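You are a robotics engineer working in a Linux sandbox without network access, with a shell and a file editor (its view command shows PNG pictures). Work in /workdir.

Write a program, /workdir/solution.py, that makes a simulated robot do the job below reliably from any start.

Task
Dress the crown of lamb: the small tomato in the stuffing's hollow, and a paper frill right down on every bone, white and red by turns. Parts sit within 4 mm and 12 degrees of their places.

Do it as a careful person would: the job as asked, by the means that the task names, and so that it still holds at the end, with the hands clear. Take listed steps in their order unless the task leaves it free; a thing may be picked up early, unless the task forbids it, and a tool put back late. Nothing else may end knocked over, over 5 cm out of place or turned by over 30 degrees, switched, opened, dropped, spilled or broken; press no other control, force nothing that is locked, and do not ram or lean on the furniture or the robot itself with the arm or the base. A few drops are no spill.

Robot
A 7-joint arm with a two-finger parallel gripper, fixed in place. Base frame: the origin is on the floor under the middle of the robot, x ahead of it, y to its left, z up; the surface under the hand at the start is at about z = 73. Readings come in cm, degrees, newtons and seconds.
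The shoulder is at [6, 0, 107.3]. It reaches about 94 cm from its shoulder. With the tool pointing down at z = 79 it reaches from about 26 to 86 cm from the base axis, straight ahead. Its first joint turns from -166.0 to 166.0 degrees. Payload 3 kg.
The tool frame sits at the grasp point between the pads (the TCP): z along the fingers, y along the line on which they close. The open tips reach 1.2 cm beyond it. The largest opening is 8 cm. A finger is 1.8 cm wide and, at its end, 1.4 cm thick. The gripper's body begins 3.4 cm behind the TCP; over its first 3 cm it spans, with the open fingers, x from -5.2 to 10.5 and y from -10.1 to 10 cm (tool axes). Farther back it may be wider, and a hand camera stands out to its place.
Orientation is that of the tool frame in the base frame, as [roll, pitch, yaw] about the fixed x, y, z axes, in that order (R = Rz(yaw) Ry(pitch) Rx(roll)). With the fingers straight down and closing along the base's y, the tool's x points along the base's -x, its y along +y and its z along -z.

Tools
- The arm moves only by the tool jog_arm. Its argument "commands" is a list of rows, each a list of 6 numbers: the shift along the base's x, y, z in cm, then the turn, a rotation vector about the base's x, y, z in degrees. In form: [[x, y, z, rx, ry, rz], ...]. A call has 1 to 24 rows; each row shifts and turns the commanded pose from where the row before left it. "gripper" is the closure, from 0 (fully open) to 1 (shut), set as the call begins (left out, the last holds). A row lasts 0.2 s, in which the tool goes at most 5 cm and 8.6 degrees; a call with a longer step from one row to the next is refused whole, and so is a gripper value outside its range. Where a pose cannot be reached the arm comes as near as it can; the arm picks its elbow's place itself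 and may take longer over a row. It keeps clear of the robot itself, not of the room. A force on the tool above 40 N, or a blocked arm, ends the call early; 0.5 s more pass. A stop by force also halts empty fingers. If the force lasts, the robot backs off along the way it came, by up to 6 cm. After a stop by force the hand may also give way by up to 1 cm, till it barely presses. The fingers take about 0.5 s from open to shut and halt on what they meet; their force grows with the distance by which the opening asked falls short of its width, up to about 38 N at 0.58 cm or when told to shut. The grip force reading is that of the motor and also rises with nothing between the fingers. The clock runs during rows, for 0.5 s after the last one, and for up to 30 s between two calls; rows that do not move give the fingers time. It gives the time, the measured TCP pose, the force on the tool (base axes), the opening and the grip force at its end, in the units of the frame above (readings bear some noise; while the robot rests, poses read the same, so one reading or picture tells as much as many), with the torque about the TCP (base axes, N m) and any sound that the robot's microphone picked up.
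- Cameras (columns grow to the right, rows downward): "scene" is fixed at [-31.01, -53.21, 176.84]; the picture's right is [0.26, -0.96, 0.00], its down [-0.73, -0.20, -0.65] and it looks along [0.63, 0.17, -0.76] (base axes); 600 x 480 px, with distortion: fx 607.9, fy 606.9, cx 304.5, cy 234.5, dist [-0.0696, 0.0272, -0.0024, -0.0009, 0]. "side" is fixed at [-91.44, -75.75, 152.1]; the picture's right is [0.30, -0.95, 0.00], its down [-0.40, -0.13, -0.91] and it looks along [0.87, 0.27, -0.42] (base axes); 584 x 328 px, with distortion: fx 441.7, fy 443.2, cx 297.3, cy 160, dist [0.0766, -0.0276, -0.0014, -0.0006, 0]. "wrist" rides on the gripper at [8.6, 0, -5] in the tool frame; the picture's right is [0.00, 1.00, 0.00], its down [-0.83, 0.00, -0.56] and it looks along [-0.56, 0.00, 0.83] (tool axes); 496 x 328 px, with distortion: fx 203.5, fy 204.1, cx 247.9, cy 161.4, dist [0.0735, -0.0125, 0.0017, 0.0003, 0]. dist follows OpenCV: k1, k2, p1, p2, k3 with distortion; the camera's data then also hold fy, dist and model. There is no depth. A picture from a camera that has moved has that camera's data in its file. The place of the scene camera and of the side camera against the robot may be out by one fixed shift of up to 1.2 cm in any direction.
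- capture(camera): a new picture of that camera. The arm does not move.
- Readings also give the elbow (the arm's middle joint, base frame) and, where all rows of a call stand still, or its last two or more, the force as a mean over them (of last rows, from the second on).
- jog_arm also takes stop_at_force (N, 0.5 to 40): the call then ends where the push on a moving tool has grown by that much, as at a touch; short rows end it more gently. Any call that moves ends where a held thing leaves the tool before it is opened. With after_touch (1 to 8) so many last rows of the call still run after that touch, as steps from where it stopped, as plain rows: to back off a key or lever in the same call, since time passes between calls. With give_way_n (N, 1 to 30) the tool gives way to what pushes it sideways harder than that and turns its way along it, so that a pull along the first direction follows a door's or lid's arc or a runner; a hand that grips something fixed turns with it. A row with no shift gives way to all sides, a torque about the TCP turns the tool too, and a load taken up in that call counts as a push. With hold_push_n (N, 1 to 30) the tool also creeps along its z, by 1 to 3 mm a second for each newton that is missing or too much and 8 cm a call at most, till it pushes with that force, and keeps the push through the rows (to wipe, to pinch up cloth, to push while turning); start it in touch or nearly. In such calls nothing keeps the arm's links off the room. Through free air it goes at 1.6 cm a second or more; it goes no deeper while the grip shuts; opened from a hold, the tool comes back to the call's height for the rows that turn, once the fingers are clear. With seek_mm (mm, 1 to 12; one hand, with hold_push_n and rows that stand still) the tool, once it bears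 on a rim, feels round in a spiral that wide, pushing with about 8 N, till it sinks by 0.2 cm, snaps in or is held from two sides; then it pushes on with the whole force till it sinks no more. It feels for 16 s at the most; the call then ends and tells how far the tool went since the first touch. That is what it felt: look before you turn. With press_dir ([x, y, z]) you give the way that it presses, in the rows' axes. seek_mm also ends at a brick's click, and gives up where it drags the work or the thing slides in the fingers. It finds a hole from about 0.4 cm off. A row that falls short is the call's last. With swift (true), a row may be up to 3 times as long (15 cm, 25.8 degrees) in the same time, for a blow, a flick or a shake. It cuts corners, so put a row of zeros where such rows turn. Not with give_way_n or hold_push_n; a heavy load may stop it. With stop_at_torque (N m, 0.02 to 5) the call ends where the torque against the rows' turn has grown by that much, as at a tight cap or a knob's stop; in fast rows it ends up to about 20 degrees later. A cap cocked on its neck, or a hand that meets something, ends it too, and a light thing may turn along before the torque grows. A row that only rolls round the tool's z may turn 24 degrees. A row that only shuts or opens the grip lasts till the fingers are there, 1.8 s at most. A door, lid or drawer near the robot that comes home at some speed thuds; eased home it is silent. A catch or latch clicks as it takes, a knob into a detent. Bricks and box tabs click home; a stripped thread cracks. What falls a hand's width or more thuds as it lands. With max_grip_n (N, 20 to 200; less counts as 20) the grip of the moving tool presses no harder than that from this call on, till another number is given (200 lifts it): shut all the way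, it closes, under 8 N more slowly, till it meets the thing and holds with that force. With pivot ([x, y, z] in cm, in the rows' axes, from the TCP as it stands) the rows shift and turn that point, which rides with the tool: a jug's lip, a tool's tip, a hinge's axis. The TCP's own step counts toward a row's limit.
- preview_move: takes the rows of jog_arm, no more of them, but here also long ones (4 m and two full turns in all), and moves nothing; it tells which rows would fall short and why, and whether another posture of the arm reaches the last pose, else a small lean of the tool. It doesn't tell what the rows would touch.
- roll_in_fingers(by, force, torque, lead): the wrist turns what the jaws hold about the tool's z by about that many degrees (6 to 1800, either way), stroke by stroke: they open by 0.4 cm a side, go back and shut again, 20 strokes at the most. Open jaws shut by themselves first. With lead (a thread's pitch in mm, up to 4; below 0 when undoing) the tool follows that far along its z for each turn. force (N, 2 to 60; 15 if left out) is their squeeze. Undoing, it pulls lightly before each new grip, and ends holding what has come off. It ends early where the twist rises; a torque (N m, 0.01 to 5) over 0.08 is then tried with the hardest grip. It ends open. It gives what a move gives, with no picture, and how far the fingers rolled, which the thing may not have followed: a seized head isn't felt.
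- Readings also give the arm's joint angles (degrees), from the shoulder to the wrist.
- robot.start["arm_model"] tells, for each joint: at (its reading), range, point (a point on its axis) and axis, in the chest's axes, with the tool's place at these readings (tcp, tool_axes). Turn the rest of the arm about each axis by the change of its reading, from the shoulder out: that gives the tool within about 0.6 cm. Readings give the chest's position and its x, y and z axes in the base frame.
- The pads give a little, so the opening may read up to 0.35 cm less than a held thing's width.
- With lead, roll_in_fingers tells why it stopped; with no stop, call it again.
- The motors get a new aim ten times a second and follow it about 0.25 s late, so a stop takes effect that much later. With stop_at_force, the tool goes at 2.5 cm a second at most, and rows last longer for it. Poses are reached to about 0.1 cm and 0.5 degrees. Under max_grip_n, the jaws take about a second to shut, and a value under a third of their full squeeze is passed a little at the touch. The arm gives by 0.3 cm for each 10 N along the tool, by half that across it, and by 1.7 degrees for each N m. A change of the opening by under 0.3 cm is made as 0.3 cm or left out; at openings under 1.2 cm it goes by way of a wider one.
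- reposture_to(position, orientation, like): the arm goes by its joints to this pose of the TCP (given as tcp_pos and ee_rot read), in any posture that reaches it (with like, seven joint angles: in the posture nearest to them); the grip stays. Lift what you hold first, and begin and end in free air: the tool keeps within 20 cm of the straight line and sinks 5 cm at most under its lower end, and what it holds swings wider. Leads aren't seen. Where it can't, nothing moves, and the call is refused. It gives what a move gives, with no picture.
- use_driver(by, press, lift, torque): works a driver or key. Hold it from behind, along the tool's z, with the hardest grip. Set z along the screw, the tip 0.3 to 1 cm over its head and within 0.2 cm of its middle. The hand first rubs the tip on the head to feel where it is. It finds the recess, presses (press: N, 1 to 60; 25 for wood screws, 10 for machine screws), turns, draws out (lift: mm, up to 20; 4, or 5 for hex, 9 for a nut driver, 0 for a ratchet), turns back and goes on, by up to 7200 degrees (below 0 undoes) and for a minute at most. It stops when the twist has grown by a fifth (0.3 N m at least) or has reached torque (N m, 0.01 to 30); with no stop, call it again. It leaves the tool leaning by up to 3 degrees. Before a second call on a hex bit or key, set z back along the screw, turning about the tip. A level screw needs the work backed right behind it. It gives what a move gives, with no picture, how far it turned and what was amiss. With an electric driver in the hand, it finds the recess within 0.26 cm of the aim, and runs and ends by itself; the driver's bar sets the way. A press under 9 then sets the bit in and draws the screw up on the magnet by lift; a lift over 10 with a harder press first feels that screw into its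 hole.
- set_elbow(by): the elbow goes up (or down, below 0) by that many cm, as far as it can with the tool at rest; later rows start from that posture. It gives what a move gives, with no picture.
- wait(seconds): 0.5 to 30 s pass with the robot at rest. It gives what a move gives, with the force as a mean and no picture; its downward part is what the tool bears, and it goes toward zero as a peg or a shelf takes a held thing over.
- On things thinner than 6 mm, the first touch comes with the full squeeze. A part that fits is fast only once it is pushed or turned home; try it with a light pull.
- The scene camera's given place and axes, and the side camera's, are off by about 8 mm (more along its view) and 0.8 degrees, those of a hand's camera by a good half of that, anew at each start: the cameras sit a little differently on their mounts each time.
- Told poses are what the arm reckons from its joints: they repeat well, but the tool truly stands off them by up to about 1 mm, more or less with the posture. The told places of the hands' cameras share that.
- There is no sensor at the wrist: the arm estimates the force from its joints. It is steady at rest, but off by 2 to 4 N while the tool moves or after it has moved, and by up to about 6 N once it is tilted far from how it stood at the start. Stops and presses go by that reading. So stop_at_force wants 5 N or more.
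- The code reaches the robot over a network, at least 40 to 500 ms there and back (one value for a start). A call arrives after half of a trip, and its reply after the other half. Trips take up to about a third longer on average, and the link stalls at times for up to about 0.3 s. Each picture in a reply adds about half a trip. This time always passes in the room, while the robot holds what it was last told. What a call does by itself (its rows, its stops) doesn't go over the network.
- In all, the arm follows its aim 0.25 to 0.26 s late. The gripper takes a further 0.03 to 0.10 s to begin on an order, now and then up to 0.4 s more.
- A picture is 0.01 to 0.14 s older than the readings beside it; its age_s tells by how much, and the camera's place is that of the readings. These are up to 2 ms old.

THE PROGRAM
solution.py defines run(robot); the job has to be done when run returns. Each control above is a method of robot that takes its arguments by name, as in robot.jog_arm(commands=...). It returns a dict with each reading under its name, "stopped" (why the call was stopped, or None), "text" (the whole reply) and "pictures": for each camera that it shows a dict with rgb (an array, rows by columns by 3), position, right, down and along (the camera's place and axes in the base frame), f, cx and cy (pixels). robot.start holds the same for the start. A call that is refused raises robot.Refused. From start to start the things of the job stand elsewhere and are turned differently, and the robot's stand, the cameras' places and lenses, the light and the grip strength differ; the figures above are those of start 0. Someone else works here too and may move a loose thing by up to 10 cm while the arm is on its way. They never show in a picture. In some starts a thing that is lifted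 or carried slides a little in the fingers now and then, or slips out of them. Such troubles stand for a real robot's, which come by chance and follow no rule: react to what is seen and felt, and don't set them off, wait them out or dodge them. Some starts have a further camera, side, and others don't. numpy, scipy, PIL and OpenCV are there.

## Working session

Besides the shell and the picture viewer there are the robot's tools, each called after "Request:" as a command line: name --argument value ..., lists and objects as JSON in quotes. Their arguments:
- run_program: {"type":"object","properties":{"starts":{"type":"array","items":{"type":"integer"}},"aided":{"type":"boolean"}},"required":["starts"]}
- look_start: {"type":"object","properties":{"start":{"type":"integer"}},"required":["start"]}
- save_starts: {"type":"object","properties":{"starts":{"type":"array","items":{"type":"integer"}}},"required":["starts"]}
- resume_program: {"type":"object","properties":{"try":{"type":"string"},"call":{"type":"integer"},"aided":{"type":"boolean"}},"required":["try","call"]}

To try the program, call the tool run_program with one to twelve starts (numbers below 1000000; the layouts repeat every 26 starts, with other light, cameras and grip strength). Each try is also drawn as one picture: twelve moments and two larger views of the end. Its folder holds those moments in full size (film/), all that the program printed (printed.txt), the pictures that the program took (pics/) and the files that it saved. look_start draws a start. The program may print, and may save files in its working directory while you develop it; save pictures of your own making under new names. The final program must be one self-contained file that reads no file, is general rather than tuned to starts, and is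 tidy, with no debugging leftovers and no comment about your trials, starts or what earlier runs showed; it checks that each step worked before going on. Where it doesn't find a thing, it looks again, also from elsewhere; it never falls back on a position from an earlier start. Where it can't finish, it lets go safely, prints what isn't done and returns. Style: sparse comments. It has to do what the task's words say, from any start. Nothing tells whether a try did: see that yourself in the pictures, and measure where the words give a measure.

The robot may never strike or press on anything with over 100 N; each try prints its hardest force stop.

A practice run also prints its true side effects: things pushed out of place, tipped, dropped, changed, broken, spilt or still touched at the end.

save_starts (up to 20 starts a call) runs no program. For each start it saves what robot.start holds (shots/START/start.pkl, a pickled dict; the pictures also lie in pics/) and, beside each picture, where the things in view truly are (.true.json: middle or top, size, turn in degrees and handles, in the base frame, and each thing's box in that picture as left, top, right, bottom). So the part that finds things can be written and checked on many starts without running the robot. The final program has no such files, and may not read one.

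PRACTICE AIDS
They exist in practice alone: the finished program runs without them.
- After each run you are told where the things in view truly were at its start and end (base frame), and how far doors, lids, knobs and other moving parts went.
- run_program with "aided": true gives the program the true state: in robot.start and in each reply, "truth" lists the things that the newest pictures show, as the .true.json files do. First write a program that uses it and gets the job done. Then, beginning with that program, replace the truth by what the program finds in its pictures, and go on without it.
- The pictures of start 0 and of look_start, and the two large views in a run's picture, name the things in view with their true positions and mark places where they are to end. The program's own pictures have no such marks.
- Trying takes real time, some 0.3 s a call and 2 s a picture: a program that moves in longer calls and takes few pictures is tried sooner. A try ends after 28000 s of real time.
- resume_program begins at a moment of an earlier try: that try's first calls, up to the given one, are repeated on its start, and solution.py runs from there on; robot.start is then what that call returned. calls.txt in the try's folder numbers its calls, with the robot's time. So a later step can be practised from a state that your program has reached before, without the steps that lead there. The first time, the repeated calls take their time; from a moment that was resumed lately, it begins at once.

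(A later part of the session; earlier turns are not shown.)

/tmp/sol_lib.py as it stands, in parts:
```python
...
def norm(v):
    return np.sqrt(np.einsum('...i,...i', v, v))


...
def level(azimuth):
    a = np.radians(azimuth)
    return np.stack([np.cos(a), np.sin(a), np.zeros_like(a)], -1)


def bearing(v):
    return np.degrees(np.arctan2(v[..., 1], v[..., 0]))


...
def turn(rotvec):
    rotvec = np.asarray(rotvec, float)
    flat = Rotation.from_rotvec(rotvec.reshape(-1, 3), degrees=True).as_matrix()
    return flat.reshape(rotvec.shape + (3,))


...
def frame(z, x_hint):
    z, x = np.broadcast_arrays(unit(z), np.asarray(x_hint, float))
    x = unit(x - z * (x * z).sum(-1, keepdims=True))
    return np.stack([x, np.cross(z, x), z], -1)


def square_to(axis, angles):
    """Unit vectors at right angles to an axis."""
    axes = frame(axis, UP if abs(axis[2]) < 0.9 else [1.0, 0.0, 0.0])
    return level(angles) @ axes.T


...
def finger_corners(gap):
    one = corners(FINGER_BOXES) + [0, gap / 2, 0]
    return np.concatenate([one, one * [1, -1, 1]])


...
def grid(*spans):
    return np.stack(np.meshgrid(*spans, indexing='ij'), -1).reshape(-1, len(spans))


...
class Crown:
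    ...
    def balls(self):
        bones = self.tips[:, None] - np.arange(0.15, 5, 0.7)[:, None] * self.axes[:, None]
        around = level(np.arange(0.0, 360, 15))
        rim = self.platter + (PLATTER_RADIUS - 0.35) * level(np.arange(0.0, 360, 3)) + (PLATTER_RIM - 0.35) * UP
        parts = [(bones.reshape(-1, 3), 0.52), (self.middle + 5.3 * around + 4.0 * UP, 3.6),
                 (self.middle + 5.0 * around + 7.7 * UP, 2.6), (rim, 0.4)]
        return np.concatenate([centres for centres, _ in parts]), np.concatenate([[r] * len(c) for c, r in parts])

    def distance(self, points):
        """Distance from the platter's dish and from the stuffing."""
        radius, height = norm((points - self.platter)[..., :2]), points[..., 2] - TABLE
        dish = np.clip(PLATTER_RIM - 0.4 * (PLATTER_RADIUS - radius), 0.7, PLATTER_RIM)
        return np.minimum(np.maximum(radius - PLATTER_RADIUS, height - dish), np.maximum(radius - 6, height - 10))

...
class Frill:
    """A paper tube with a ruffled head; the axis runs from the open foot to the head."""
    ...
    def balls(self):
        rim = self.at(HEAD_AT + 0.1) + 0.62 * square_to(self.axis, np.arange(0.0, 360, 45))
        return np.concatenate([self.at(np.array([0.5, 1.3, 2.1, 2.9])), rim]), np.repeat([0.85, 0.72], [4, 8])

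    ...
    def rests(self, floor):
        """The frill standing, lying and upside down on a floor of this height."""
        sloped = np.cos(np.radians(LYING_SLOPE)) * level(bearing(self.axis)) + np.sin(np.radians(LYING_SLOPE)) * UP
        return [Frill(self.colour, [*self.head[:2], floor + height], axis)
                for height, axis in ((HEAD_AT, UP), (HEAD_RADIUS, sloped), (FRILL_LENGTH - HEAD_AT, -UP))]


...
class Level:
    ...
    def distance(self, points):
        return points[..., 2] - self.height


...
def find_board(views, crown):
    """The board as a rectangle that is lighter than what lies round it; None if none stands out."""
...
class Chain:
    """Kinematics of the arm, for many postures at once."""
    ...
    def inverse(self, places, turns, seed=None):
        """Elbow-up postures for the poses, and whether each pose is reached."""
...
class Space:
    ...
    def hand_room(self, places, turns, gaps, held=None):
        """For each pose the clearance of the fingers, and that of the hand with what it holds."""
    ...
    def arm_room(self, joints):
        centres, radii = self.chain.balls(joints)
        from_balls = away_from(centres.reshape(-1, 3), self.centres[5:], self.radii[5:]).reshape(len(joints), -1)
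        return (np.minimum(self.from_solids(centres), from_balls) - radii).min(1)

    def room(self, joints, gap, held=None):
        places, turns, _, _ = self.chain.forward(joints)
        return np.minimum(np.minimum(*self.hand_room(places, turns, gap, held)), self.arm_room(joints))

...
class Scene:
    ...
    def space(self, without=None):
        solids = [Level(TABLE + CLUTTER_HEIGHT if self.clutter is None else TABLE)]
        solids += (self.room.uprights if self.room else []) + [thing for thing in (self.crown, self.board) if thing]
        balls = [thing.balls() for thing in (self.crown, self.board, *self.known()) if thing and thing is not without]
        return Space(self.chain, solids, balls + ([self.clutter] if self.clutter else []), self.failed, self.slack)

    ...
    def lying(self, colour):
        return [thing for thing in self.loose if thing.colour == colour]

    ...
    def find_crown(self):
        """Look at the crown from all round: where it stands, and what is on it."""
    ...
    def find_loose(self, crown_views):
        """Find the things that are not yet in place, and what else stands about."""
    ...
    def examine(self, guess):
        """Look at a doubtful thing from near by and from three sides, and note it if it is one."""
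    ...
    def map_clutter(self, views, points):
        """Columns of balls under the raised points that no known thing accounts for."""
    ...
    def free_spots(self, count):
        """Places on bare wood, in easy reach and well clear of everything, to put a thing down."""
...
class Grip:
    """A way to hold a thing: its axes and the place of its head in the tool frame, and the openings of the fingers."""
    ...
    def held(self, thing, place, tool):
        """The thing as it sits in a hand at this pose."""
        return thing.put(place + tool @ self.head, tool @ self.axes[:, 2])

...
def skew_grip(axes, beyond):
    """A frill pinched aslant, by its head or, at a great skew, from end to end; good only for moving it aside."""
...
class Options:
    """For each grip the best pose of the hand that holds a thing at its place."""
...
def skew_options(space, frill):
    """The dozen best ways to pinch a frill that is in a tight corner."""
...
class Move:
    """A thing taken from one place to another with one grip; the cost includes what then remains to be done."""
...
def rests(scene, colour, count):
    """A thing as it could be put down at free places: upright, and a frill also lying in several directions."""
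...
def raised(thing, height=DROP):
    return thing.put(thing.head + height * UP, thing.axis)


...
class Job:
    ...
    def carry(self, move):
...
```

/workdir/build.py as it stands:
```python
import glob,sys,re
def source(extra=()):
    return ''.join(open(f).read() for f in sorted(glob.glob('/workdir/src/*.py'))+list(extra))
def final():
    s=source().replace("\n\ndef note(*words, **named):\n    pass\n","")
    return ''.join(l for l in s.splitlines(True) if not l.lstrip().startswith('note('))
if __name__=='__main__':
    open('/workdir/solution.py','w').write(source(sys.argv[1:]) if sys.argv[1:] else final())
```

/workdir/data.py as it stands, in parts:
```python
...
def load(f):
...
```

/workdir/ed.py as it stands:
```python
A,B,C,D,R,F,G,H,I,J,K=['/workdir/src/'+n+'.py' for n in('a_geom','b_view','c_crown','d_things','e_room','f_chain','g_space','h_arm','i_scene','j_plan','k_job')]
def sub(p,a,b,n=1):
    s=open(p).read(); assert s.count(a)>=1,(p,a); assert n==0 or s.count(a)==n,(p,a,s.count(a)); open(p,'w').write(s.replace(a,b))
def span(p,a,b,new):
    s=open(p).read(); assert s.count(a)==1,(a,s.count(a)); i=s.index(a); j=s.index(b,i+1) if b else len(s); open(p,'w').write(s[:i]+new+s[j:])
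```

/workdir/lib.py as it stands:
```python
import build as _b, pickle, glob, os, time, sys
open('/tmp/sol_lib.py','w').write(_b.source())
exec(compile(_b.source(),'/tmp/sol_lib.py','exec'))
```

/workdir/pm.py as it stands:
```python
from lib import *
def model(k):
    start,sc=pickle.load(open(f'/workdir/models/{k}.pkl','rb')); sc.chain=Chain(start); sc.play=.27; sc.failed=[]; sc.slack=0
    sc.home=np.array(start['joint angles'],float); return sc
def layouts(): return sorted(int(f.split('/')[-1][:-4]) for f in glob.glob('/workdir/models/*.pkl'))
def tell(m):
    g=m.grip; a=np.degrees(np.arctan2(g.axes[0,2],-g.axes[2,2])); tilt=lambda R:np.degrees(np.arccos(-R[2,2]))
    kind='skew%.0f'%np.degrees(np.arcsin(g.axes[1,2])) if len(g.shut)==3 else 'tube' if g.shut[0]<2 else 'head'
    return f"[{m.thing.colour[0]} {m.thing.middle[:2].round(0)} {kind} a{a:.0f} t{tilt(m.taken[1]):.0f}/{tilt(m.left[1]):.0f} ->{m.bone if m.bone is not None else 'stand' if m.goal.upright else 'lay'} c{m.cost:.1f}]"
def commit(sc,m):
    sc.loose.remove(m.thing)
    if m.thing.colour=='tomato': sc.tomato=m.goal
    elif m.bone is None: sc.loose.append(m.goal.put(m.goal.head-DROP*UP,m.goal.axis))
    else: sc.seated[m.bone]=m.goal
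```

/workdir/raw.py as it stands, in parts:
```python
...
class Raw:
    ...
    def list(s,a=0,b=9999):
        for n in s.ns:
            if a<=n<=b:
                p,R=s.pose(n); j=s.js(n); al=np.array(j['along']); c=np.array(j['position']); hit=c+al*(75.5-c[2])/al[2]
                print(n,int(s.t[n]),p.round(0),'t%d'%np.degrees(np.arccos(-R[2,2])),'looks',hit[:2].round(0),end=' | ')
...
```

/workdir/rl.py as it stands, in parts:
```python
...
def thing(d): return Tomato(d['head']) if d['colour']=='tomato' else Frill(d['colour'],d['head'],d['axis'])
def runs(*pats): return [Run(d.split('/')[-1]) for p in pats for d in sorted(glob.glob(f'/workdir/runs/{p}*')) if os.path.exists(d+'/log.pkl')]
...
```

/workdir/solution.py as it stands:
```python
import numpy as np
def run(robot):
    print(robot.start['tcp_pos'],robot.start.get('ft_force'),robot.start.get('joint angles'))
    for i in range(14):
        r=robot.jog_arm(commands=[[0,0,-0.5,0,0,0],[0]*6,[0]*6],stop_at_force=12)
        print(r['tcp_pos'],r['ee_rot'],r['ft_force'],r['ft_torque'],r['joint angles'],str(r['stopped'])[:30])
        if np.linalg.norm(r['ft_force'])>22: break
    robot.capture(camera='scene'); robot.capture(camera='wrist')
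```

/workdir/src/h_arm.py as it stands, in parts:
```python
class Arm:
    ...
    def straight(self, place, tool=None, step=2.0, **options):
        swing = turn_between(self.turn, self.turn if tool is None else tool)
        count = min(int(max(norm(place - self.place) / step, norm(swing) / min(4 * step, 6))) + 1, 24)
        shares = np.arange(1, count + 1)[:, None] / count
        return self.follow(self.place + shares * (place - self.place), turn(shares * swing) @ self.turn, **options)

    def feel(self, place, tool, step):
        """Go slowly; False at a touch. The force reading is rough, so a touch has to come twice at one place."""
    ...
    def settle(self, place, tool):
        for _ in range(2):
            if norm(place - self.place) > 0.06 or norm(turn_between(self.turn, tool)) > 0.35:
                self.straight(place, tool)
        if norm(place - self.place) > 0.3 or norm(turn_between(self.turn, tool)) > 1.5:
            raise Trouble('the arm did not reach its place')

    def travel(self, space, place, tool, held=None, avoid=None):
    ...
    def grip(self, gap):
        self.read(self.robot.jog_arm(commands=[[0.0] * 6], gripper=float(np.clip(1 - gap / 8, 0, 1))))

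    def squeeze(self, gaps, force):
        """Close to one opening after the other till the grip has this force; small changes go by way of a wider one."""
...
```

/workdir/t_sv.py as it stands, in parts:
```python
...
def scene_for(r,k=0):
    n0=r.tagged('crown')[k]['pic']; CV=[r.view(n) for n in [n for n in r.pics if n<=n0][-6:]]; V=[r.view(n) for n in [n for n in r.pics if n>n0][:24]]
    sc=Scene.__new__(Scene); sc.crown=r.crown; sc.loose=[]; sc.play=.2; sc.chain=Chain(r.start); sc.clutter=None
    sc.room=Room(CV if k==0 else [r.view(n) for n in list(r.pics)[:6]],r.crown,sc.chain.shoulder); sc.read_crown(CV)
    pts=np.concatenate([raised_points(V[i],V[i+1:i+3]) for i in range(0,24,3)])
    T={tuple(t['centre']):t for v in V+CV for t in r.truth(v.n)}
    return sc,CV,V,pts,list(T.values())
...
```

```bash
cd /workdir && mkdir -p m2 && cat > mk2.py <<'E'
from t_sv import *
for r in runs(*sys.argv[1:]):
    k=r.d.split('/')[-1]
    sc,CV,V,pts,T=scene_for(r)
    sc.board=find_board(V[::3],sc.crown); sc.loose=[thing(t) for t in r.scene['loose']]; sc.map_clutter(V,pts)
    pickle.dump((r.start,sc),open(f'm2/{k}.pkl','wb')); print(k,len(sc.loose),[(u.point.round(1),u.normal.round(3),u.behind) for u in sc.room.uprights],sc.board.values.round(1))
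E
python mk2.py 039_start116 020_start12 027_start38; cat > t_sq.py <<'E'
from pm import *
def model2(k):
    start,sc=pickle.load(open(f'/workdir/m2/{k}.pkl','rb')); sc.chain=Chain(start); sc.play=.27; sc.failed=[]; sc.slack=0; sc.start=start; return sc
def squeeze_grip(axes,beyond,along):
    axis=axes[:,2]
    head=beyond*UP+along*axis
    f=Frill('red',head,axis); c,r=f.balls()
    out=np.hypot(np.maximum(abs(c[:,0])-.9,0),np.maximum(c[:,2]-1.2,0))
    half=(abs(c[:,1])+np.sqrt(np.maximum((r+.15)**2-out**2,0)))[out<r+.15].max()
    return Grip(axes,head,np.arange(2*half-.3,1.25,-.3),2*half+.6,2*half+1,0)
if __name__=='__main__':
  for k in ('039_start116','020_start12','027_start38'):
    sc=model2(k); fr=min(sc.loose,key=lambda t:norm(t.middle-[75,47.4,74]))
    sc.loose=[fr]; space=sc.space(fr); print(k,sc.chain.shoulder,fr.head.round(2),fr.axis.round(2))
    yaw, lean, tip = grid(np.arange(0.0, 360, 3.75), np.arange(-64.0, 65, 4), [0, -6, 6, -12, 12, -20, 20, -28, 28]).T
    turns = frame(-UP, level(yaw)) @ turn(np.outer(lean, [0, 1, 0])) @ turn(np.outer(tip, [1, 0, 0]))
    own = frame(fr.axis, square_to(fr.axis, 0.0))
    idx=[(i,b,a) for i in range(len(turns)) for b in (.4,.6,.8,1.0) for a in (1.6,)]
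    grips=[squeeze_grip(turns[i].T@own,b,a) for i,b,a in idx]
    O=Options(space,fr,grips,spins=np.zeros(1))
    for j in np.argsort(O.costs)[:8]:
        i,b,a=idx[j]; g=grips[j]; print(f' cost {O.costs[j]:.2f} yaw {yaw[i]} lean {lean[i]} tip {tip[i]} beyond {b} skew {np.degrees(np.arcsin(g.axes[1,2])):.0f} gap {g.taking:.1f}')
    print(' feasible',np.isfinite(O.costs).sum())
    S=skew_options(space,fr)
    for g,c,t in list(zip(S.grips,S.costs,S.turns))[:4]: print('  old',round(c,2),np.degrees(np.arcsin(g.axes[1,2])).round(),g.head.round(2),t[:,2].round(2),t[:,1].round(2))
E
python t_sq.py
```

```text
039_start116 13 [(array([60.5, 48.8, 73. ]), array([ 0.005, -1.   ,  0.   ]), 1.0), (array([81.8,  2.4, 73. ]), array([-0.883,  0.005,  0.469]), 0)] [64.1 34.  17.3]
020_start12 13 [(array([61.5, 48.6, 73. ]), array([-0.001, -1.   ,  0.   ]), 1.0), (array([81.5, -2.3, 73. ]), array([-0.883, -0.001,  0.469]), 0)] [63.8 33.9 17.2]
027_start38 13 [(array([62.8, 48.6, 73. ]), array([-0.001, -1.   ,  0.   ]), 1.0), (array([81.5, -2.3, 73. ]), array([-0.899, -0.004,  0.438]), 0)] [63.8 34.  17.1]
039_start116 [5.9800e+00 1.0000e-02 1.0728e+02] [76.35 46.51 74.28] [ 0.82 -0.56  0.12]
 cost inf yaw 0.0 lean -64.0 tip 0.0 beyond 0.4 skew 34 gap 5.2
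 cost inf yaw 0.0 lean -64.0 tip 0.0 beyond 0.6 skew 34 gap 5.2
 cost inf yaw 0.0 lean -64.0 tip 0.0 beyond 0.8 skew 34 gap 5.2
 cost inf yaw 0.0 lean -64.0 tip 0.0 beyond 1.0 skew 34 gap 5.2
 cost inf yaw 0.0 lean -64.0 tip -6.0 beyond 0.4 skew 40 gap 5.4
 cost inf yaw 0.0 lean -64.0 tip -6.0 beyond 0.6 skew 40 gap 5.4
 cost inf yaw 0.0 lean -64.0 tip -6.0 beyond 0.8 skew 40 gap 5.4
 cost inf yaw 0.0 lean -64.0 tip -6.0 beyond 1.0 skew 40 gap 5.4
 feasible 0
  old 4.34 -43.0 [0.51 0.   0.8 ] [ 0.05  0.5  -0.86] [-0.96 -0.22 -0.18]
  old 4.01 -44.0 [0.52 0.   1.  ] [ 0.03  0.56 -0.83] [-0.96 -0.21 -0.18]
  old 4.03 -43.0 [0.51 0.   1.  ] [ 0.05  0.5  -0.86] [-0.96 -0.22 -0.18]
  old 4.91 -42.0 [0.5 0.  0.8] [ 0.07  0.44 -0.89] [-0.95 -0.23 -0.19]
020_start12 [ 5.990e+00 -2.000e-02  1.073e+02] [76.03 46.37 74.28] [ 0.81 -0.58  0.12]
 cost inf yaw 0.0 lean -64.0 tip 0.0 beyond 0.4 skew 35 gap 5.3
 cost inf yaw 0.0 lean -64.0 tip 0.0 beyond 0.6 skew 35 gap 5.3
 cost inf yaw 0.0 lean -64.0 tip 0.0 beyond 0.8 skew 35 gap 5.3
 cost inf yaw 0.0 lean -64.0 tip 0.0 beyond 1.0 skew 35 gap 5.3
 cost inf yaw 0.0 lean -64.0 tip -6.0 beyond 0.4 skew 41 gap 5.5
 cost inf yaw 0.0 lean -64.0 tip -6.0 beyond 0.6 skew 41 gap 5.5
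 cost inf yaw 0.0 lean -64.0 tip -6.0 beyond 0.8 skew 41 gap 5.5
 cost inf yaw 0.0 lean -64.0 tip -6.0 beyond 1.0 skew 41 gap 5.5
 feasible 0
  old 4.23 -42.0 [0.5 0.  0.8] [ 0.05  0.5  -0.86] [-0.96 -0.22 -0.18]
  old 4.32 -38.0 [0.46 0.   0.8 ] [ 0.02  0.5  -0.86] [-0.94 -0.28 -0.18]
  old 3.93 -42.0 [0.5 0.  1. ] [ 0.05  0.5  -0.86] [-0.96 -0.22 -0.18]
  old 3.95 -43.0 [0.51 0.   1.  ] [ 0.03  0.56 -0.83] [-0.96 -0.21 -0.18]
027_start38 [  6.01   0.   107.31] [76.05 46.46 74.28] [ 0.81 -0.58  0.12]
 cost inf yaw 0.0 lean -64.0 tip 0.0 beyond 0.4 skew 35 gap 5.3
 cost inf yaw 0.0 lean -64.0 tip 0.0 beyond 0.6 skew 35 gap 5.3
 cost inf yaw 0.0 lean -64.0 tip 0.0 beyond 0.8 skew 35 gap 5.3
 cost inf yaw 0.0 lean -64.0 tip 0.0 beyond 1.0 skew 35 gap 5.3
 cost inf yaw 0.0 lean -64.0 tip -6.0 beyond 0.4 skew 41 gap 5.5
 cost inf yaw 0.0 lean -64.0 tip -6.0 beyond 0.6 skew 41 gap 5.5
 cost inf yaw 0.0 lean -64.0 tip -6.0 beyond 0.8 skew 41 gap 5.5
 cost inf yaw 0.0 lean -64.0 tip -6.0 beyond 1.0 skew 41 gap 5.5
 feasible 0
  old 4.33 -42.0 [0.5 0.  0.8] [ 0.05  0.5  -0.86] [-0.96 -0.22 -0.18]
  old 3.98 -43.0 [0.51 0.   1.  ] [ 0.03  0.56 -0.83] [-0.96 -0.21 -0.18]
  old 4.53 -38.0 [0.46 0.   0.8 ] [ 0.02  0.5  -0.86] [-0.94 -0.28 -0.18]
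  old 4.02 -42.0 [0.5 0.  1. ] [ 0.05  0.5  -0.86] [-0.96 -0.22 -0.18]
```

```bash
cd /workdir && cat > t_why2.py <<'E'
from t_sq import *
sc=model2('039_start116'); fr=min(sc.loose,key=lambda t:norm(t.middle-[75,47.4,74])); sc.loose=[fr]; space=sc.space(fr)
own = frame(fr.axis, square_to(fr.axis, 0.0)); print(sc.start['arm_model']['range'])
for yaw in (-110,-100,-90,-80):
  for lean in (12,20,24,28,32,36):
    for tip in (0,6):
        T=frame(-UP, level(yaw)) @ turn([0,lean,0]) @ turn([tip,0,0])
        if T[1,2]<0: T=frame(-UP, level(yaw)) @ turn([0,-lean,0]) @ turn([tip,0,0])
        if T[0,2]<-.01 and tip: T=T@turn([-2*tip,0,0])
        g=squeeze_grip(T.T@own,.9,1.6); P=fr.head-T@g.head
        q,ok=sc.chain.inverse(P[None],T[None]); 
        f,h=space.hand_room(P[None],T[None],g.taking)
        pts=P+space.hand_points@T.T
        print(yaw,lean,tip,T[:,2].round(2),'sk%.0f'%np.degrees(np.arcsin(g.axes[1,2])),'f%.2f h%.2f'%(f[0],h[0]),'wall%.1f board%.1f table%.1f'%(sc.room.uprights[0].distance(pts).min(),sc.board.distance(pts).min(),pts[:,2].min()-73),ok[0],'elbow%.0f arm%.1f'%(q[0,3],space.arm_room(q)[0]))
E
python t_why2.py
```

```text
[[-164.0, 164.0], [-99.0, 99.0], [-164.0, 164.0], [6.0, 174.0], [-164.0, 164.0], [-33.0, 179.0], [-209.0, 119.0]]
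-110 12 0 [ 0.07  0.2  -0.98] sk-74 f-0.05 h-2.75 wall-2.7 board3.5 table4.5 False elbow36 arm0.3
-110 12 6 [ 0.17  0.16 -0.97] sk-77 f-0.20 h-3.39 wall-3.4 board3.4 table3.8 True elbow37 arm-1.8
-110 20 0 [ 0.12  0.32 -0.94] sk-74 f-0.05 h-1.90 wall-1.9 board1.8 table2.8 True elbow45 arm-0.3
-110 20 6 [ 0.21  0.28 -0.93] sk-78 f-0.20 h-2.45 wall-2.4 board1.7 table2.7 True elbow53 arm-0.7
-110 24 0 [ 0.14  0.38 -0.91] sk-74 f-0.05 h-1.47 wall-1.5 board1.0 table2.0 True elbow51 arm0.0
-110 24 6 [ 0.24  0.34 -0.91] sk-78 f-0.23 h-2.08 wall-2.1 board0.8 table1.8 True elbow57 arm-0.4
-110 28 0 [ 0.16  0.44 -0.88] sk-74 f-0.04 h-1.03 wall-1.0 board0.1 table1.1 True elbow54 arm0.3
-110 28 6 [ 0.26  0.4  -0.88] sk-78 f-0.25 h-1.72 wall-1.7 board-0.1 table0.9 True elbow60 arm-0.4
-110 32 0 [ 0.18  0.5  -0.85] sk-74 f-0.03 h-0.79 wall-0.6 board-0.8 table0.2 True elbow57 arm0.6
-110 32 6 [ 0.28  0.46 -0.84] sk-79 f-0.26 h-1.35 wall-1.3 board-0.9 table0.1 True elbow61 arm-0.5
-110 36 0 [ 0.2   0.55 -0.81] sk-74 f-0.01 h-0.67 wall-0.3 board-0.3 table-0.7 True elbow58 arm0.9
-110 36 6 [ 0.3   0.51 -0.8 ] sk-79 f-0.27 h-1.07 wall-1.1 board-0.4 table-0.8 True elbow62 arm-0.4
-100 12 0 [ 0.04  0.2  -0.98] sk-65 f0.60 h-1.86 wall-1.9 board3.5 table4.5 False elbow36 arm-0.2
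-100 12 6 [ 0.14  0.19 -0.97] sk-67 f0.15 h-2.00 wall-2.0 board3.4 table3.8 False elbow36 arm-1.4
-100 20 0 [ 0.06  0.34 -0.94] sk-65 f0.50 h-0.95 wall-0.9 board1.8 table2.8 False elbow36 arm0.2
-100 20 6 [ 0.16  0.32 -0.93] sk-68 f0.05 h-1.11 wall-1.1 board1.7 table2.7 True elbow50 arm-0.5
-100 24 0 [ 0.07  0.4  -0.91] sk-65 f0.44 h-0.47 wall-0.5 board1.0 table2.0 True elbow43 arm0.6
-100 24 6 [ 0.17  0.38 -0.91] sk-68 f0.02 h-0.65 wall-0.6 board0.8 table1.8 True elbow54 arm-0.1
-100 28 0 [ 0.08  0.46 -0.88] sk-65 f0.40 h-0.80 wall0.0 board0.1 table1.1 True elbow48 arm1.1
-100 28 6 [ 0.18  0.44 -0.88] sk-68 f-0.02 h-0.84 wall-0.2 board-0.1 table0.9 True elbow56 arm0.2
-100 32 0 [ 0.09  0.52 -0.85] sk-65 f0.35 h-0.98 wall0.5 board-0.8 table0.2 True elbow51 arm1.6
-100 32 6 [ 0.19  0.5  -0.84] sk-69 f-0.04 h-1.47 wall0.3 board-0.9 table0.1 True elbow58 arm0.5
-100 36 0 [ 0.1   0.58 -0.81] sk-65 f0.31 h-0.98 wall1.0 board-0.3 table-0.7 True elbow53 arm2.2
-100 36 6 [ 0.2   0.56 -0.8 ] sk-69 f-0.07 h-1.50 wall0.7 board-0.4 table-0.8 True elbow59 arm1.0
-90 12 0 [-0.    0.21 -0.98] sk-55 f0.60 h-1.65 wall-1.6 board3.5 table4.5 False elbow36 arm0.4
-90 12 6 [ 0.1   0.21 -0.97] sk-57 f0.16 h-1.69 wall-1.7 board3.2 table3.8 False elbow36 arm-0.8
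-90 20 0 [-0.    0.34 -0.94] sk-55 f0.50 h-0.72 wall-0.7 board1.8 table2.8 False elbow36 arm1.7
-90 20 6 [ 0.1   0.34 -0.93] sk-58 f0.07 h-0.79 wall-0.8 board1.7 table2.7 True elbow44 arm-0.1
-90 24 0 [-0.    0.41 -0.91] sk-55 f0.44 h-0.23 wall-0.2 board1.0 table2.0 False elbow36 arm1.7
-90 24 6 [ 0.1   0.4  -0.91] sk-58 f0.03 h-0.32 wall-0.3 board0.8 table1.8 True elbow48 arm0.4
-90 28 0 [-0.    0.47 -0.88] sk-55 f0.40 h0.08 wall0.3 board0.1 table1.1 False elbow36 arm2.0
-90 28 6 [ 0.1   0.47 -0.88] sk-58 f-0.01 h-0.07 wall0.2 board-0.1 table0.9 True elbow51 arm0.9
-90 32 0 [-0.    0.53 -0.85] sk-55 f0.35 h-0.79 wall0.8 board-0.8 table0.2 True elbow40 arm2.6
-90 32 6 [ 0.1   0.53 -0.84] sk-59 f-0.03 h-0.94 wall0.7 board-0.9 table0.1 True elbow52 arm1.5
-90 36 0 [-0.    0.59 -0.81] sk-55 f0.31 h-0.67 wall1.3 board-0.3 table-0.7 True elbow43 arm3.4
-90 36 6 [ 0.1   0.58 -0.8 ] sk-59 f-0.06 h-0.80 wall1.2 board-0.2 table-0.8 True elbow53 arm2.3
-80 12 0 [-0.04  0.2  -0.98] sk-45 f0.60 h-1.85 wall-1.9 board3.6 table4.5 False elbow36 arm0.9
-80 12 6 [ 0.07  0.22 -0.97] sk-47 f0.17 h-1.73 wall-1.7 board2.8 table3.8 False elbow36 arm0.2
-80 20 0 [-0.06  0.34 -0.94] sk-45 f0.50 h-0.94 wall-0.9 board1.8 table2.8 False elbow36 arm1.3
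-80 20 6 [ 0.04  0.35 -0.93] sk-48 f0.08 h-0.80 wall-0.8 board1.7 table2.7 False elbow36 arm0.5
-80 24 0 [-0.07  0.4  -0.91] sk-45 f0.44 h-0.46 wall-0.5 board1.0 table2.0 False elbow36 arm3.0
-80 24 6 [ 0.03  0.42 -0.91] sk-48 f0.04 h-0.31 wall-0.3 board0.8 table1.8 True elbow38 arm1.0
-80 28 0 [-0.08  0.46 -0.88] sk-45 f0.40 h0.04 wall0.0 board0.1 table1.1 False elbow36 arm1.0
-80 28 6 [ 0.02  0.48 -0.88] sk-49 f0.00 h-0.07 wall0.2 board-0.1 table0.9 True elbow41 arm1.8
-80 32 0 [-0.09  0.52 -0.85] sk-45 f0.35 h0.06 wall0.5 board0.1 table0.2 False elbow36 arm0.7
-80 32 6 [ 0.01  0.54 -0.84] sk-49 f-0.03 h-0.53 wall0.7 board-0.5 table0.1 True elbow43 arm2.6
-80 36 0 [-0.1   0.58 -0.81] sk-45 f0.31 h-0.67 wall1.1 board0.1 table-0.7 False elbow36 arm1.1
-80 36 6 [ 0.    0.59 -0.8 ] sk-49 f-0.05 h-0.80 wall1.2 board-0.2 table-0.8 True elbow44 arm3.5
```

```bash
cd /workdir && cat > dev/pinch.py <<'E'


def squeeze_grip(axes,beyond,along,dx=0):
    axis=axes[:,2]
    head=beyond*UP+along*axis+[dx,0,0]
    f=Frill('red',head,axis); c,r=f.balls()
    out=np.hypot(np.maximum(abs(c[:,0])-.9,0),np.maximum(c[:,2]-1.2,0))
    half=(abs(c[:,1])+np.sqrt(np.maximum((r+.15)**2-out**2,0)))[out<r+.15].max()
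    return Grip(axes,head,np.arange(2*half-.3,1.2,-.3),2*half+.6,2*half+1,0)
def tool_of(yaw,lean,tip):
    T=frame(-UP, level(np.float64(yaw))) @ turn([0,lean,0])
    if T[1,2]<0: T=frame(-UP, level(np.float64(yaw))) @ turn([0,-lean,0])
    A,B=T@turn([tip,0,0]),T@turn([-tip,0,0])
    return A if A[0,2]>B[0,2] else B
OLD=Rotation.from_matrix([[0.28,-0.96,0.05],[-0.84,-0.22,0.5],[-0.47,-0.18,-0.86]]).as_matrix()
def headgrip(axes,dx,beyond,gap):
    return Grip(axes,np.array([dx,0,beyond]),np.array([2.35,2.05,1.75,1.45,1.2]),gap,gap,0)
VARIANTS={'old':(OLD,lambda a:skew_grip(a,.8)),
 'old.8':(OLD,lambda a:headgrip(a,.8,.8,3.5)),
 'old0':(OLD,lambda a:headgrip(a,0,.8,4.6)),
 'sq43':(OLD,lambda a:squeeze_grip(a,.9,1.6)),
 'sq57':(tool_of(-90,28,4),lambda a:squeeze_grip(a,.9,1.6)),
 'sq50':(tool_of(-84,28,4),lambda a:squeeze_grip(a,.9,1.6)),
 'sq66':(tool_of(-100,28,2),lambda a:squeeze_grip(a,.9,1.6))}
def run(robot):
    job=Job(robot); arm,sc=job.arm,job.scene; rng=np.random.default_rng(int(robot.start['pictures']['wrist']['rgb'].sum()))
    sc.find_loose(sc.find_crown()); job.moves_left=999
    spot=sc.free_spots(1)[0]; head0=bearing(spot-arm.chain.shoulder)-68
    rest=Frill('red',spot,level(head0)).rests(TABLE)[1]
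    def back(fr):
        m=Move(Options(sc.space(fr),fr,FRILL_GRIPS),Options(sc.space(fr),raised(rest),FRILL_GRIPS)); job.carry(m); return sc.loose[-1]
    fr=back(min(sc.lying('red'),key=lambda f:norm(f.head-spot))); f=open('trials.txt','w')
    for k in range(ROUNDS):
        for name,(T0,mk) in VARIANTS.items():
            if norm(fr.head-rest.head)>4 or fr.axis@rest.axis<.75: fr=back(fr)
            T=turn((bearing(fr.axis)+34.5)*UP)@T0; g=mk(T.T@frame(fr.axis,square_to(fr.axis,0.0)))
            P=fr.head-T@g.head+rng.normal(0,.08,3)*[1,1,0]
            low=(P+finger_corners(g.taking).reshape(-1,3)@T.T)[:,2].min()-TABLE; P[2]+=max(.12-low,0)
            arm.grip(g.taking); sp=sc.space(fr); sc.loose.remove(fr)
            arm.travel(sp,P+LIFT*UP,T); arm.straight(P+2*UP,T); arm.straight(P,T,step=.5); arm.settle(P,T); arm.squeeze(g.shut,4)
            g1,f1=arm.gap,arm.force; arm.straight(P+LIFT*UP,T,step=1.0); ok=arm.holding
            if ok:
                arm.straight(P+LIFT*UP+[3,0,0],T@turn([0,0,15]),step=4); arm.straight(P+LIFT*UP,T,step=4)
            ok2=arm.holding; tr=robot.capture(camera='wrist')['truth']; t=min((t for t in tr if t['name']=='paper frill'),key=lambda t:norm(np.array(t['centre'])-P))
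            d=(np.array(t['centre'])-g.held(fr,arm.place,arm.turn).middle)@arm.turn
            f.write(f"{name} {'OK' if ok2 else 'LOST' if ok else 'MISS'} gap {g1:.2f} f {f1:.1f}/{arm.force:.1f} low {low:.2f} shift {d.round(2)} tilt {t['tilt']}\n"); f.flush()
            if ok2: arm.straight(P+.25*UP,T,step=1.0)
            arm.grip(g.leaving); arm.straight(P+LIFT*UP,T,step=2.0)
            tr=robot.capture(camera='wrist')['truth']; t=min((t for t in tr if t['name']=='paper frill'),key=lambda t:norm(np.array(t['centre'])-P))
            if not sc.examine(Frill('red',np.array(t['centre'])+1.6*fr.axis,fr.axis)): print('lost it'); return
            fr=sc.loose[-1]
ROUNDS=3
E
python build.py dev/pinch.py; python -c "import solution"
```

```text
(no output)
```

Request:
run_program --starts '[115,113,120]' --aided true

```text
start 115: the program crashed; ended at 334 s after 247 calls; force stops 0; side effects: none; picture: runs/041_start115/film.png
truly, at the start (base frame, cm): paper frill middle [54.9, 26.4, 76.4], turned 90.0 degrees; paper frill middle [66.5, 26.4, 76.4], turned 90.0 degrees; paper frill middle [54.9, 20.8, 76.4], turned 90.0 degrees; paper frill middle [66.5, 20.8, 76.4], turned 90.0 degrees; paper frill middle [41.5, 4.5, 75.4], turned 84.0 degrees; paper frill middle [66.5, 15.2, 76.4], turned 90.0 degrees; paper frill middle [60.7, 26.4, 76.4], turned 90.0 degrees; paper frill middle [59.6, 35.0, 75.4], turned -46.0 degrees; paper frill middle [60.7, 20.8, 76.4], turned 90.0 degrees; paper frill middle [72.3, 20.9, 76.4], turned 90.0 degrees; paper frill middle [60.7, 15.2, 76.4], turned 90.0 degrees; paper frill middle [72.3, 15.3, 76.4], turned 90.0 degrees; small tomato middle [47.1, -19.0, 74.8], turned 0.0 degrees; lamb crown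 roast middle [64.5, -3.0, 80.5], turned -90.0 degrees; serving platter middle [64.5, -3.0, 74.0], turned 90.0 degrees; frill board middle [63.6, 20.8, 74.3], turned -90.0 degrees
truly, at the end (base frame, cm): paper frill middle [54.9, 26.4, 76.4], turned 90.0 degrees; paper frill middle [66.5, 26.4, 76.4], turned 90.0 degrees; paper frill middle [54.9, 20.8, 76.4], turned 90.0 degrees; paper frill middle [66.5, 20.8, 76.4], turned 90.0 degrees; paper frill middle [41.5, 4.5, 75.4], turned 84.0 degrees; paper frill middle [42.2, -30.2, 74.1], turned 113.0 degrees; paper frill middle [60.7, 26.4, 76.4], turned 90.0 degrees; paper frill middle [59.6, 35.0, 75.4], turned -46.0 degrees; paper frill middle [60.7, 20.8, 76.4], turned 90.0 degrees; paper frill middle [72.3, 20.9, 76.4], turned 90.0 degrees; paper frill middle [60.7, 15.2, 76.4], turned 90.0 degrees; paper frill middle [72.3, 15.3, 76.4], turned 90.0 degrees; small tomato middle [47.1, -19.0, 74.8], turned 0.0 degrees; drip cup middle [53.7, -31.1, 74.8], turned 90.0 degrees; drip cup middle [53.7, -38.2, 74.8], turned 90.0 degrees; drip cup middle [61.3, -31.1, 74.8], turned 90.0 degrees
Traceback (most recent call last):
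  File "solution.py", line 1873, in run
    arm.travel(sp,P+LIFT*UP,T); arm.straight(P+2*UP,T); arm.straight(P,T,step=.5); arm.settle(P,T); arm.squeeze(g.shut,4)
                                                                                   ~~~~~~~~~~^^^^^
  File "solution.py", line 1117, in settle
    raise Trouble('the arm did not reach its place')
<run_path>.Trouble: the arm did not reach its place

start 113: the program crashed; ended at 483 s after 324 calls; force stops 0; side effects: none; picture: runs/041_start113/film.png
truly, at the start (base frame, cm): paper frill middle [56.4, 26.0, 76.4], turned 90.0 degrees; paper frill middle [66.6, 26.9, 76.4], turned 24.0 degrees; paper frill middle [56.4, 20.4, 76.4], turned 90.0 degrees; paper frill middle [68.0, 20.5, 76.4], turned 90.0 degrees; paper frill middle [45.5, 5.5, 75.4], turned 60.0 degrees; paper frill middle [68.0, 14.9, 76.4], turned 90.0 degrees; paper frill middle [46.0, 24.2, 75.4], turned 97.0 degrees; paper frill middle [68.4, 34.1, 75.4], turned -76.0 degrees; paper frill middle [62.2, 20.5, 76.4], turned 90.0 degrees; paper frill middle [73.8, 20.5, 76.4], turned 90.0 degrees; paper frill middle [62.2, 14.9, 76.4], turned 90.0 degrees; paper frill middle [73.8, 14.9, 76.4], turned 90.0 degrees; small tomato middle [45.6, -13.6, 74.8], turned 80.0 degrees; lamb crown roast middle [64.5, -3.0, 80.5], turned -90.0 degrees; drip cup middle [53.7, -31.1, 74.8], turned 90.0 degrees; serving platter middle [64.5, -3.0, 74.0], turned 90.0 degrees
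truly, at the end (base frame, cm): paper frill middle [56.4, 26.0, 76.4], turned 90.0 degrees; paper frill middle [66.6, 26.9, 76.4], turned 24.0 degrees; paper frill middle [56.4, 20.4, 76.4], turned 90.0 degrees; paper frill middle [68.0, 20.5, 76.4], turned 90.0 degrees; paper frill middle [45.5, 5.5, 75.4], turned 60.0 degrees; paper frill middle [39.9, -30.6, 74.1], turned 100.0 degrees; paper frill middle [46.0, 24.2, 75.4], turned 97.0 degrees; paper frill middle [68.4, 34.1, 75.4], turned -76.0 degrees; paper frill middle [62.2, 20.5, 76.4], turned 90.0 degrees; paper frill middle [73.8, 20.5, 76.4], turned 90.0 degrees; paper frill middle [62.2, 14.9, 76.4], turned 90.0 degrees; paper frill middle [73.8, 14.9, 76.4], turned 90.0 degrees; small tomato middle [45.6, -13.6, 74.8], turned 80.0 degrees; drip cup middle [53.7, -31.1, 74.8], turned 90.0 degrees; drip cup middle [53.7, -38.2, 74.8], turned 90.0 degrees; drip cup middle [53.7, -45.4, 74.8], turned 90.0 degrees
Traceback (most recent call last):
  File "solution.py", line 1873, in run
    arm.travel(sp,P+LIFT*UP,T); arm.straight(P+2*UP,T); arm.straight(P,T,step=.5); arm.settle(P,T); arm.squeeze(g.shut,4)
                                                                                   ~~~~~~~~~~^^^^^
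  File "solution.py", line 1117, in settle
    raise Trouble('the arm did not reach its place')
<run_path>.Trouble: the arm did not reach its place

start 120: the program crashed; ended at 204 s after 128 calls; force stops 1, the hardest at 46 N; side effects: none; picture: runs/041_start120/film.png
truly, at the start (base frame, cm): paper frill middle [53.5, 22.2, 76.4], turned 88.0 degrees; paper frill middle [70.1, 28.9, 75.4], turned 67.0 degrees; paper frill middle [53.3, 16.6, 76.4], turned 88.0 degrees; paper frill middle [64.9, 16.3, 76.4], turned 88.0 degrees; paper frill middle [53.1, 11.0, 76.4], turned 88.0 degrees; paper frill middle [64.7, 10.7, 76.4], turned 88.0 degrees; paper frill middle [59.3, 30.6, 75.4], turned -13.0 degrees; paper frill middle [77.6, 27.8, 75.4], turned -3.0 degrees; paper frill middle [59.1, 16.4, 76.4], turned 88.0 degrees; paper frill middle [70.7, 16.1, 76.4], turned 88.0 degrees; paper frill middle [57.9, 9.0, 76.4], turned 118.0 degrees; paper frill middle [70.5, 10.5, 76.4], turned 88.0 degrees; small tomato middle [55.9, -27.6, 74.8], turned 57.0 degrees; frill board middle [62.0, 16.3, 74.3], turned -92.0 degrees; lamb crown roast middle [64.5, -8.0, 80.5], turned -90.0 degrees
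truly, at the end (base frame, cm): paper frill middle [53.5, 22.2, 76.4], turned 88.0 degrees; paper frill middle [70.1, 28.9, 75.4], turned 67.0 degrees; paper frill middle [53.3, 16.6, 76.4], turned 88.0 degrees; paper frill middle [64.9, 16.3, 76.4], turned 88.0 degrees; paper frill middle [53.1, 11.0, 76.4], turned 88.0 degrees; paper frill middle [41.3, -32.4, 74.1], turned 134.0 degrees; paper frill middle [59.3, 30.6, 75.4], turned -13.0 degrees; paper frill middle [77.6, 27.8, 75.4], turned -3.0 degrees; paper frill middle [59.1, 16.4, 76.4], turned 88.0 degrees; paper frill middle [70.7, 16.1, 76.4], turned 88.0 degrees; paper frill middle [57.9, 9.0, 76.4], turned 118.0 degrees; paper frill middle [70.5, 10.5, 76.4], turned 88.0 degrees; small tomato middle [55.9, -27.6, 74.8], turned 57.0 degrees; drip cup middle [53.7, -36.1, 74.8], turned 90.0 degrees; drip cup middle [53.7, -43.2, 74.8], turned 90.0 degrees; drip cup middle [61.3, -36.1, 74.8], turned 90.0 degrees
Traceback (most recent call last):
  File "solution.py", line 1873, in run
    arm.travel(sp,P+LIFT*UP,T); arm.straight(P+2*UP,T); arm.straight(P,T,step=.5); arm.settle(P,T); arm.squeeze(g.shut,4)
                                                                                   ~~~~~~~~~~^^^^^
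  File "solution.py", line 1117, in settle
    raise Trouble('the arm did not reach its place')
<run_path>.Trouble: the arm did not reach its place
```

```bash
cd /workdir && for s in 115 113 120; do echo == $s; cat runs/041_start$s/trials.txt; done; tail -3 runs/041_start120/calls.txt
```

```text
== 115
old OK gap 2.42 f 15.6/38.4 low 0.17 shift [-1.06 -0.12  0.59] tilt 87
old.8 OK gap 2.14 f 5.6/4.9 low 0.31 shift [-1.1  -0.1   0.59] tilt 86
old0 OK gap 2.14 f 8.6/8.4 low -0.17 shift [-0.38 -0.06  0.65] tilt 84
sq43 OK gap 1.52 f 14.6/15.2 low -0.36 shift [ 0.59 -0.04  0.23] tilt 84
== 113
old OK gap 2.11 f 12.9/12.9 low 0.17 shift [-1.1  -0.05  0.65] tilt 84
old.8 MISS gap 2.81 f 12.3/0.0 low 0.31 shift [2.23 0.43 5.71] tilt 83
old0 OK gap 2.42 f 12.8/12.9 low -0.17 shift [-0.25 -0.43  0.39] tilt 82
sq43 OK gap 2.46 f 9.5/10.1 low -0.36 shift [-0.58  0.59  0.77] tilt 83
sq57 OK gap 2.50 f 7.3/7.2 low 0.13 shift [-1.05  0.49  0.7 ] tilt 83
sq50 OK gap 2.46 f 12.7/12.9 low 0.13 shift [-0.88  0.47  0.41] tilt 82
== 120
old OK gap 2.16 f 9.1/9.1 low 0.17 shift [-1.19 -0.09  0.61] tilt 84
126 201.9 s jog_arm
127 202.8 s jog_arm
128 203.8 s jog_arm
```

View /workdir/runs/041_start120/film.png

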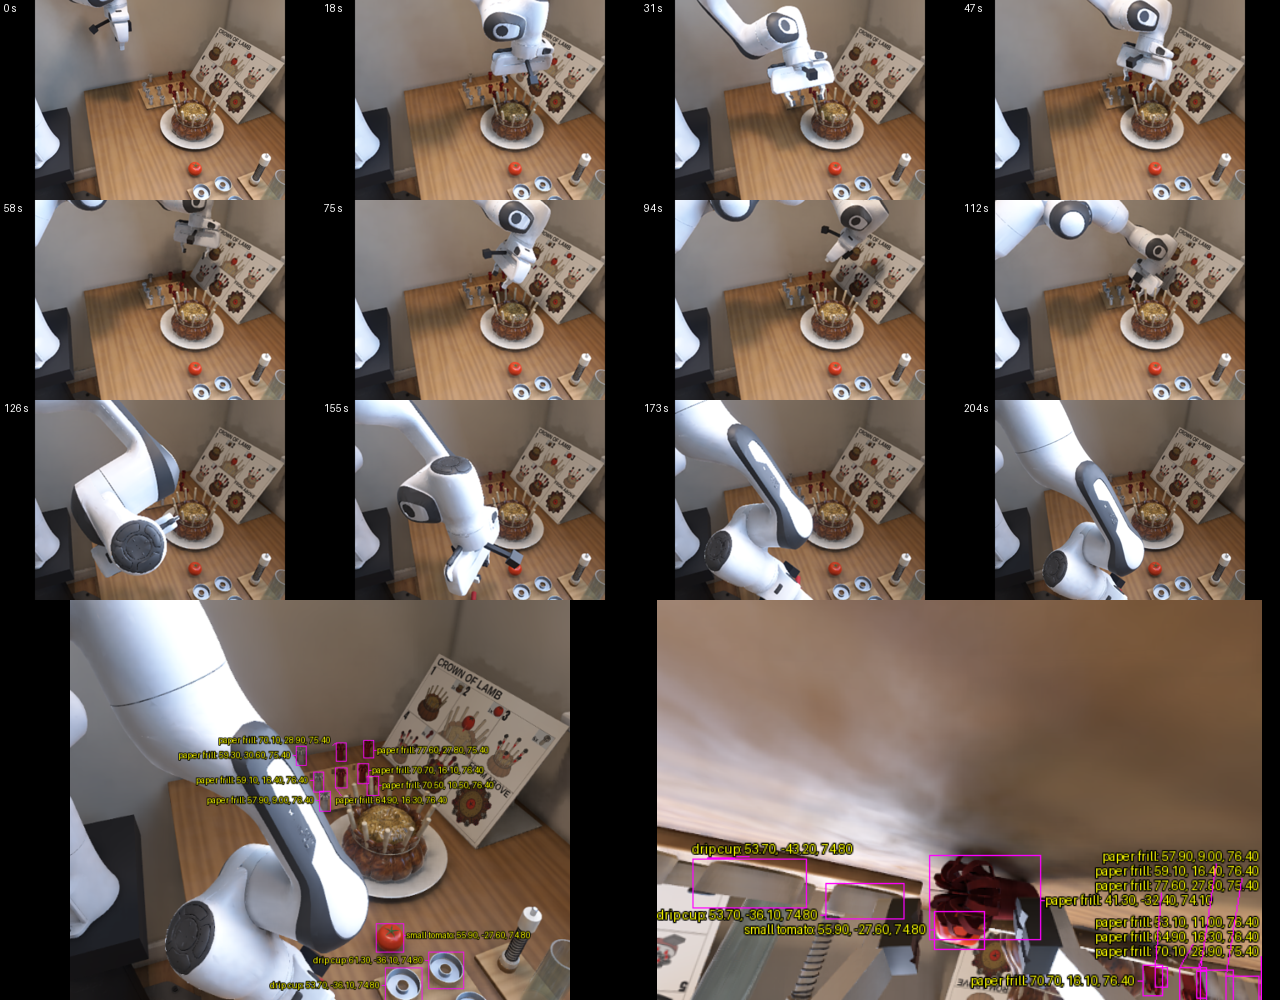

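```bash
cd /workdir && python - <<'E'
from ed import *
P='/workdir/dev/pinch.py'
span(P,"def squeeze_grip","def tool_of",'''def squeeze_grip(axes,beyond,along,dx=0,bias=0):
    axis=axes[:,2]
    head=beyond*UP+along*axis+[dx,0,0]
    s=np.array([0,*np.arange(1,3.6,.25)]); r=np.array([1.28]+[.8]*11)
    c=head-s[:,None]*axis
    out=np.hypot(np.maximum(abs(c[:,0])-.9,0),np.maximum(c[:,2]-1.2,0))
    m=out<r; half=np.sqrt(r[m]**2-out[m]**2)
    lo,hi=(c[m,1]-half).min(),(c[m,1]+half).max(); w=hi-lo
    return Grip(axes,head-[0,(lo+hi)/2-bias*np.sign(axis[1]),0],np.arange(w-.25,1.1,-.3),w+1.1,w+1.3,0)
''')
span(P,"VARIANTS=","def run",'''VARIANTS={'c43h':(OLD,lambda a:squeeze_grip(a,.8,0,.5)),
 'c43hb':(OLD,lambda a:squeeze_grip(a,.8,0,.5,.25)),
 'c43q':(OLD,lambda a:squeeze_grip(a,.9,.8,.2)),
 'c57m':(tool_of(-90,27,4),lambda a:squeeze_grip(a,.9,1.6)),
 'c57mb':(tool_of(-90,27,4),lambda a:squeeze_grip(a,.9,1.6,0,.25)),
 'c57q':(tool_of(-90,27,4),lambda a:squeeze_grip(a,.9,.6,.3)),
 'c50m':(tool_of(-84,27,4),lambda a:squeeze_grip(a,.9,1.6)),
 'c66m':(tool_of(-100,27,2),lambda a:squeeze_grip(a,.9,1.6))}
''')
sub(P,"arm.straight(P+2*UP,T); arm.straight(P,T,step=.5); arm.settle(P,T); arm.squeeze(g.shut,4)","arm.straight(P+3.5*UP,T); met=not arm.feel(P,T,.5)\n            if not met: arm.squeeze(g.shut,4)")
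sub(P,"{'OK' if ok2","{'MET' if met else 'OK' if ok2")
sub(P,"f.write(f\"{name} ","f.write(f\"{name} w {g.shut[0]+.25:.2f} ")
sub(P,"d=(np.array(t['centre'])-g.held(fr,arm.place,arm.turn).middle)@arm.turn","d=(np.array(t['centre'])-arm.place)@arm.turn; e=g.head-1.6*g.axes[:,2]")
sub(P,"shift {d.round(2)}","middle {d.round(1)} planned {e.round(1)}")
E
python build.py dev/pinch.py; python -c "import solution"
```

```text
(no output)
```

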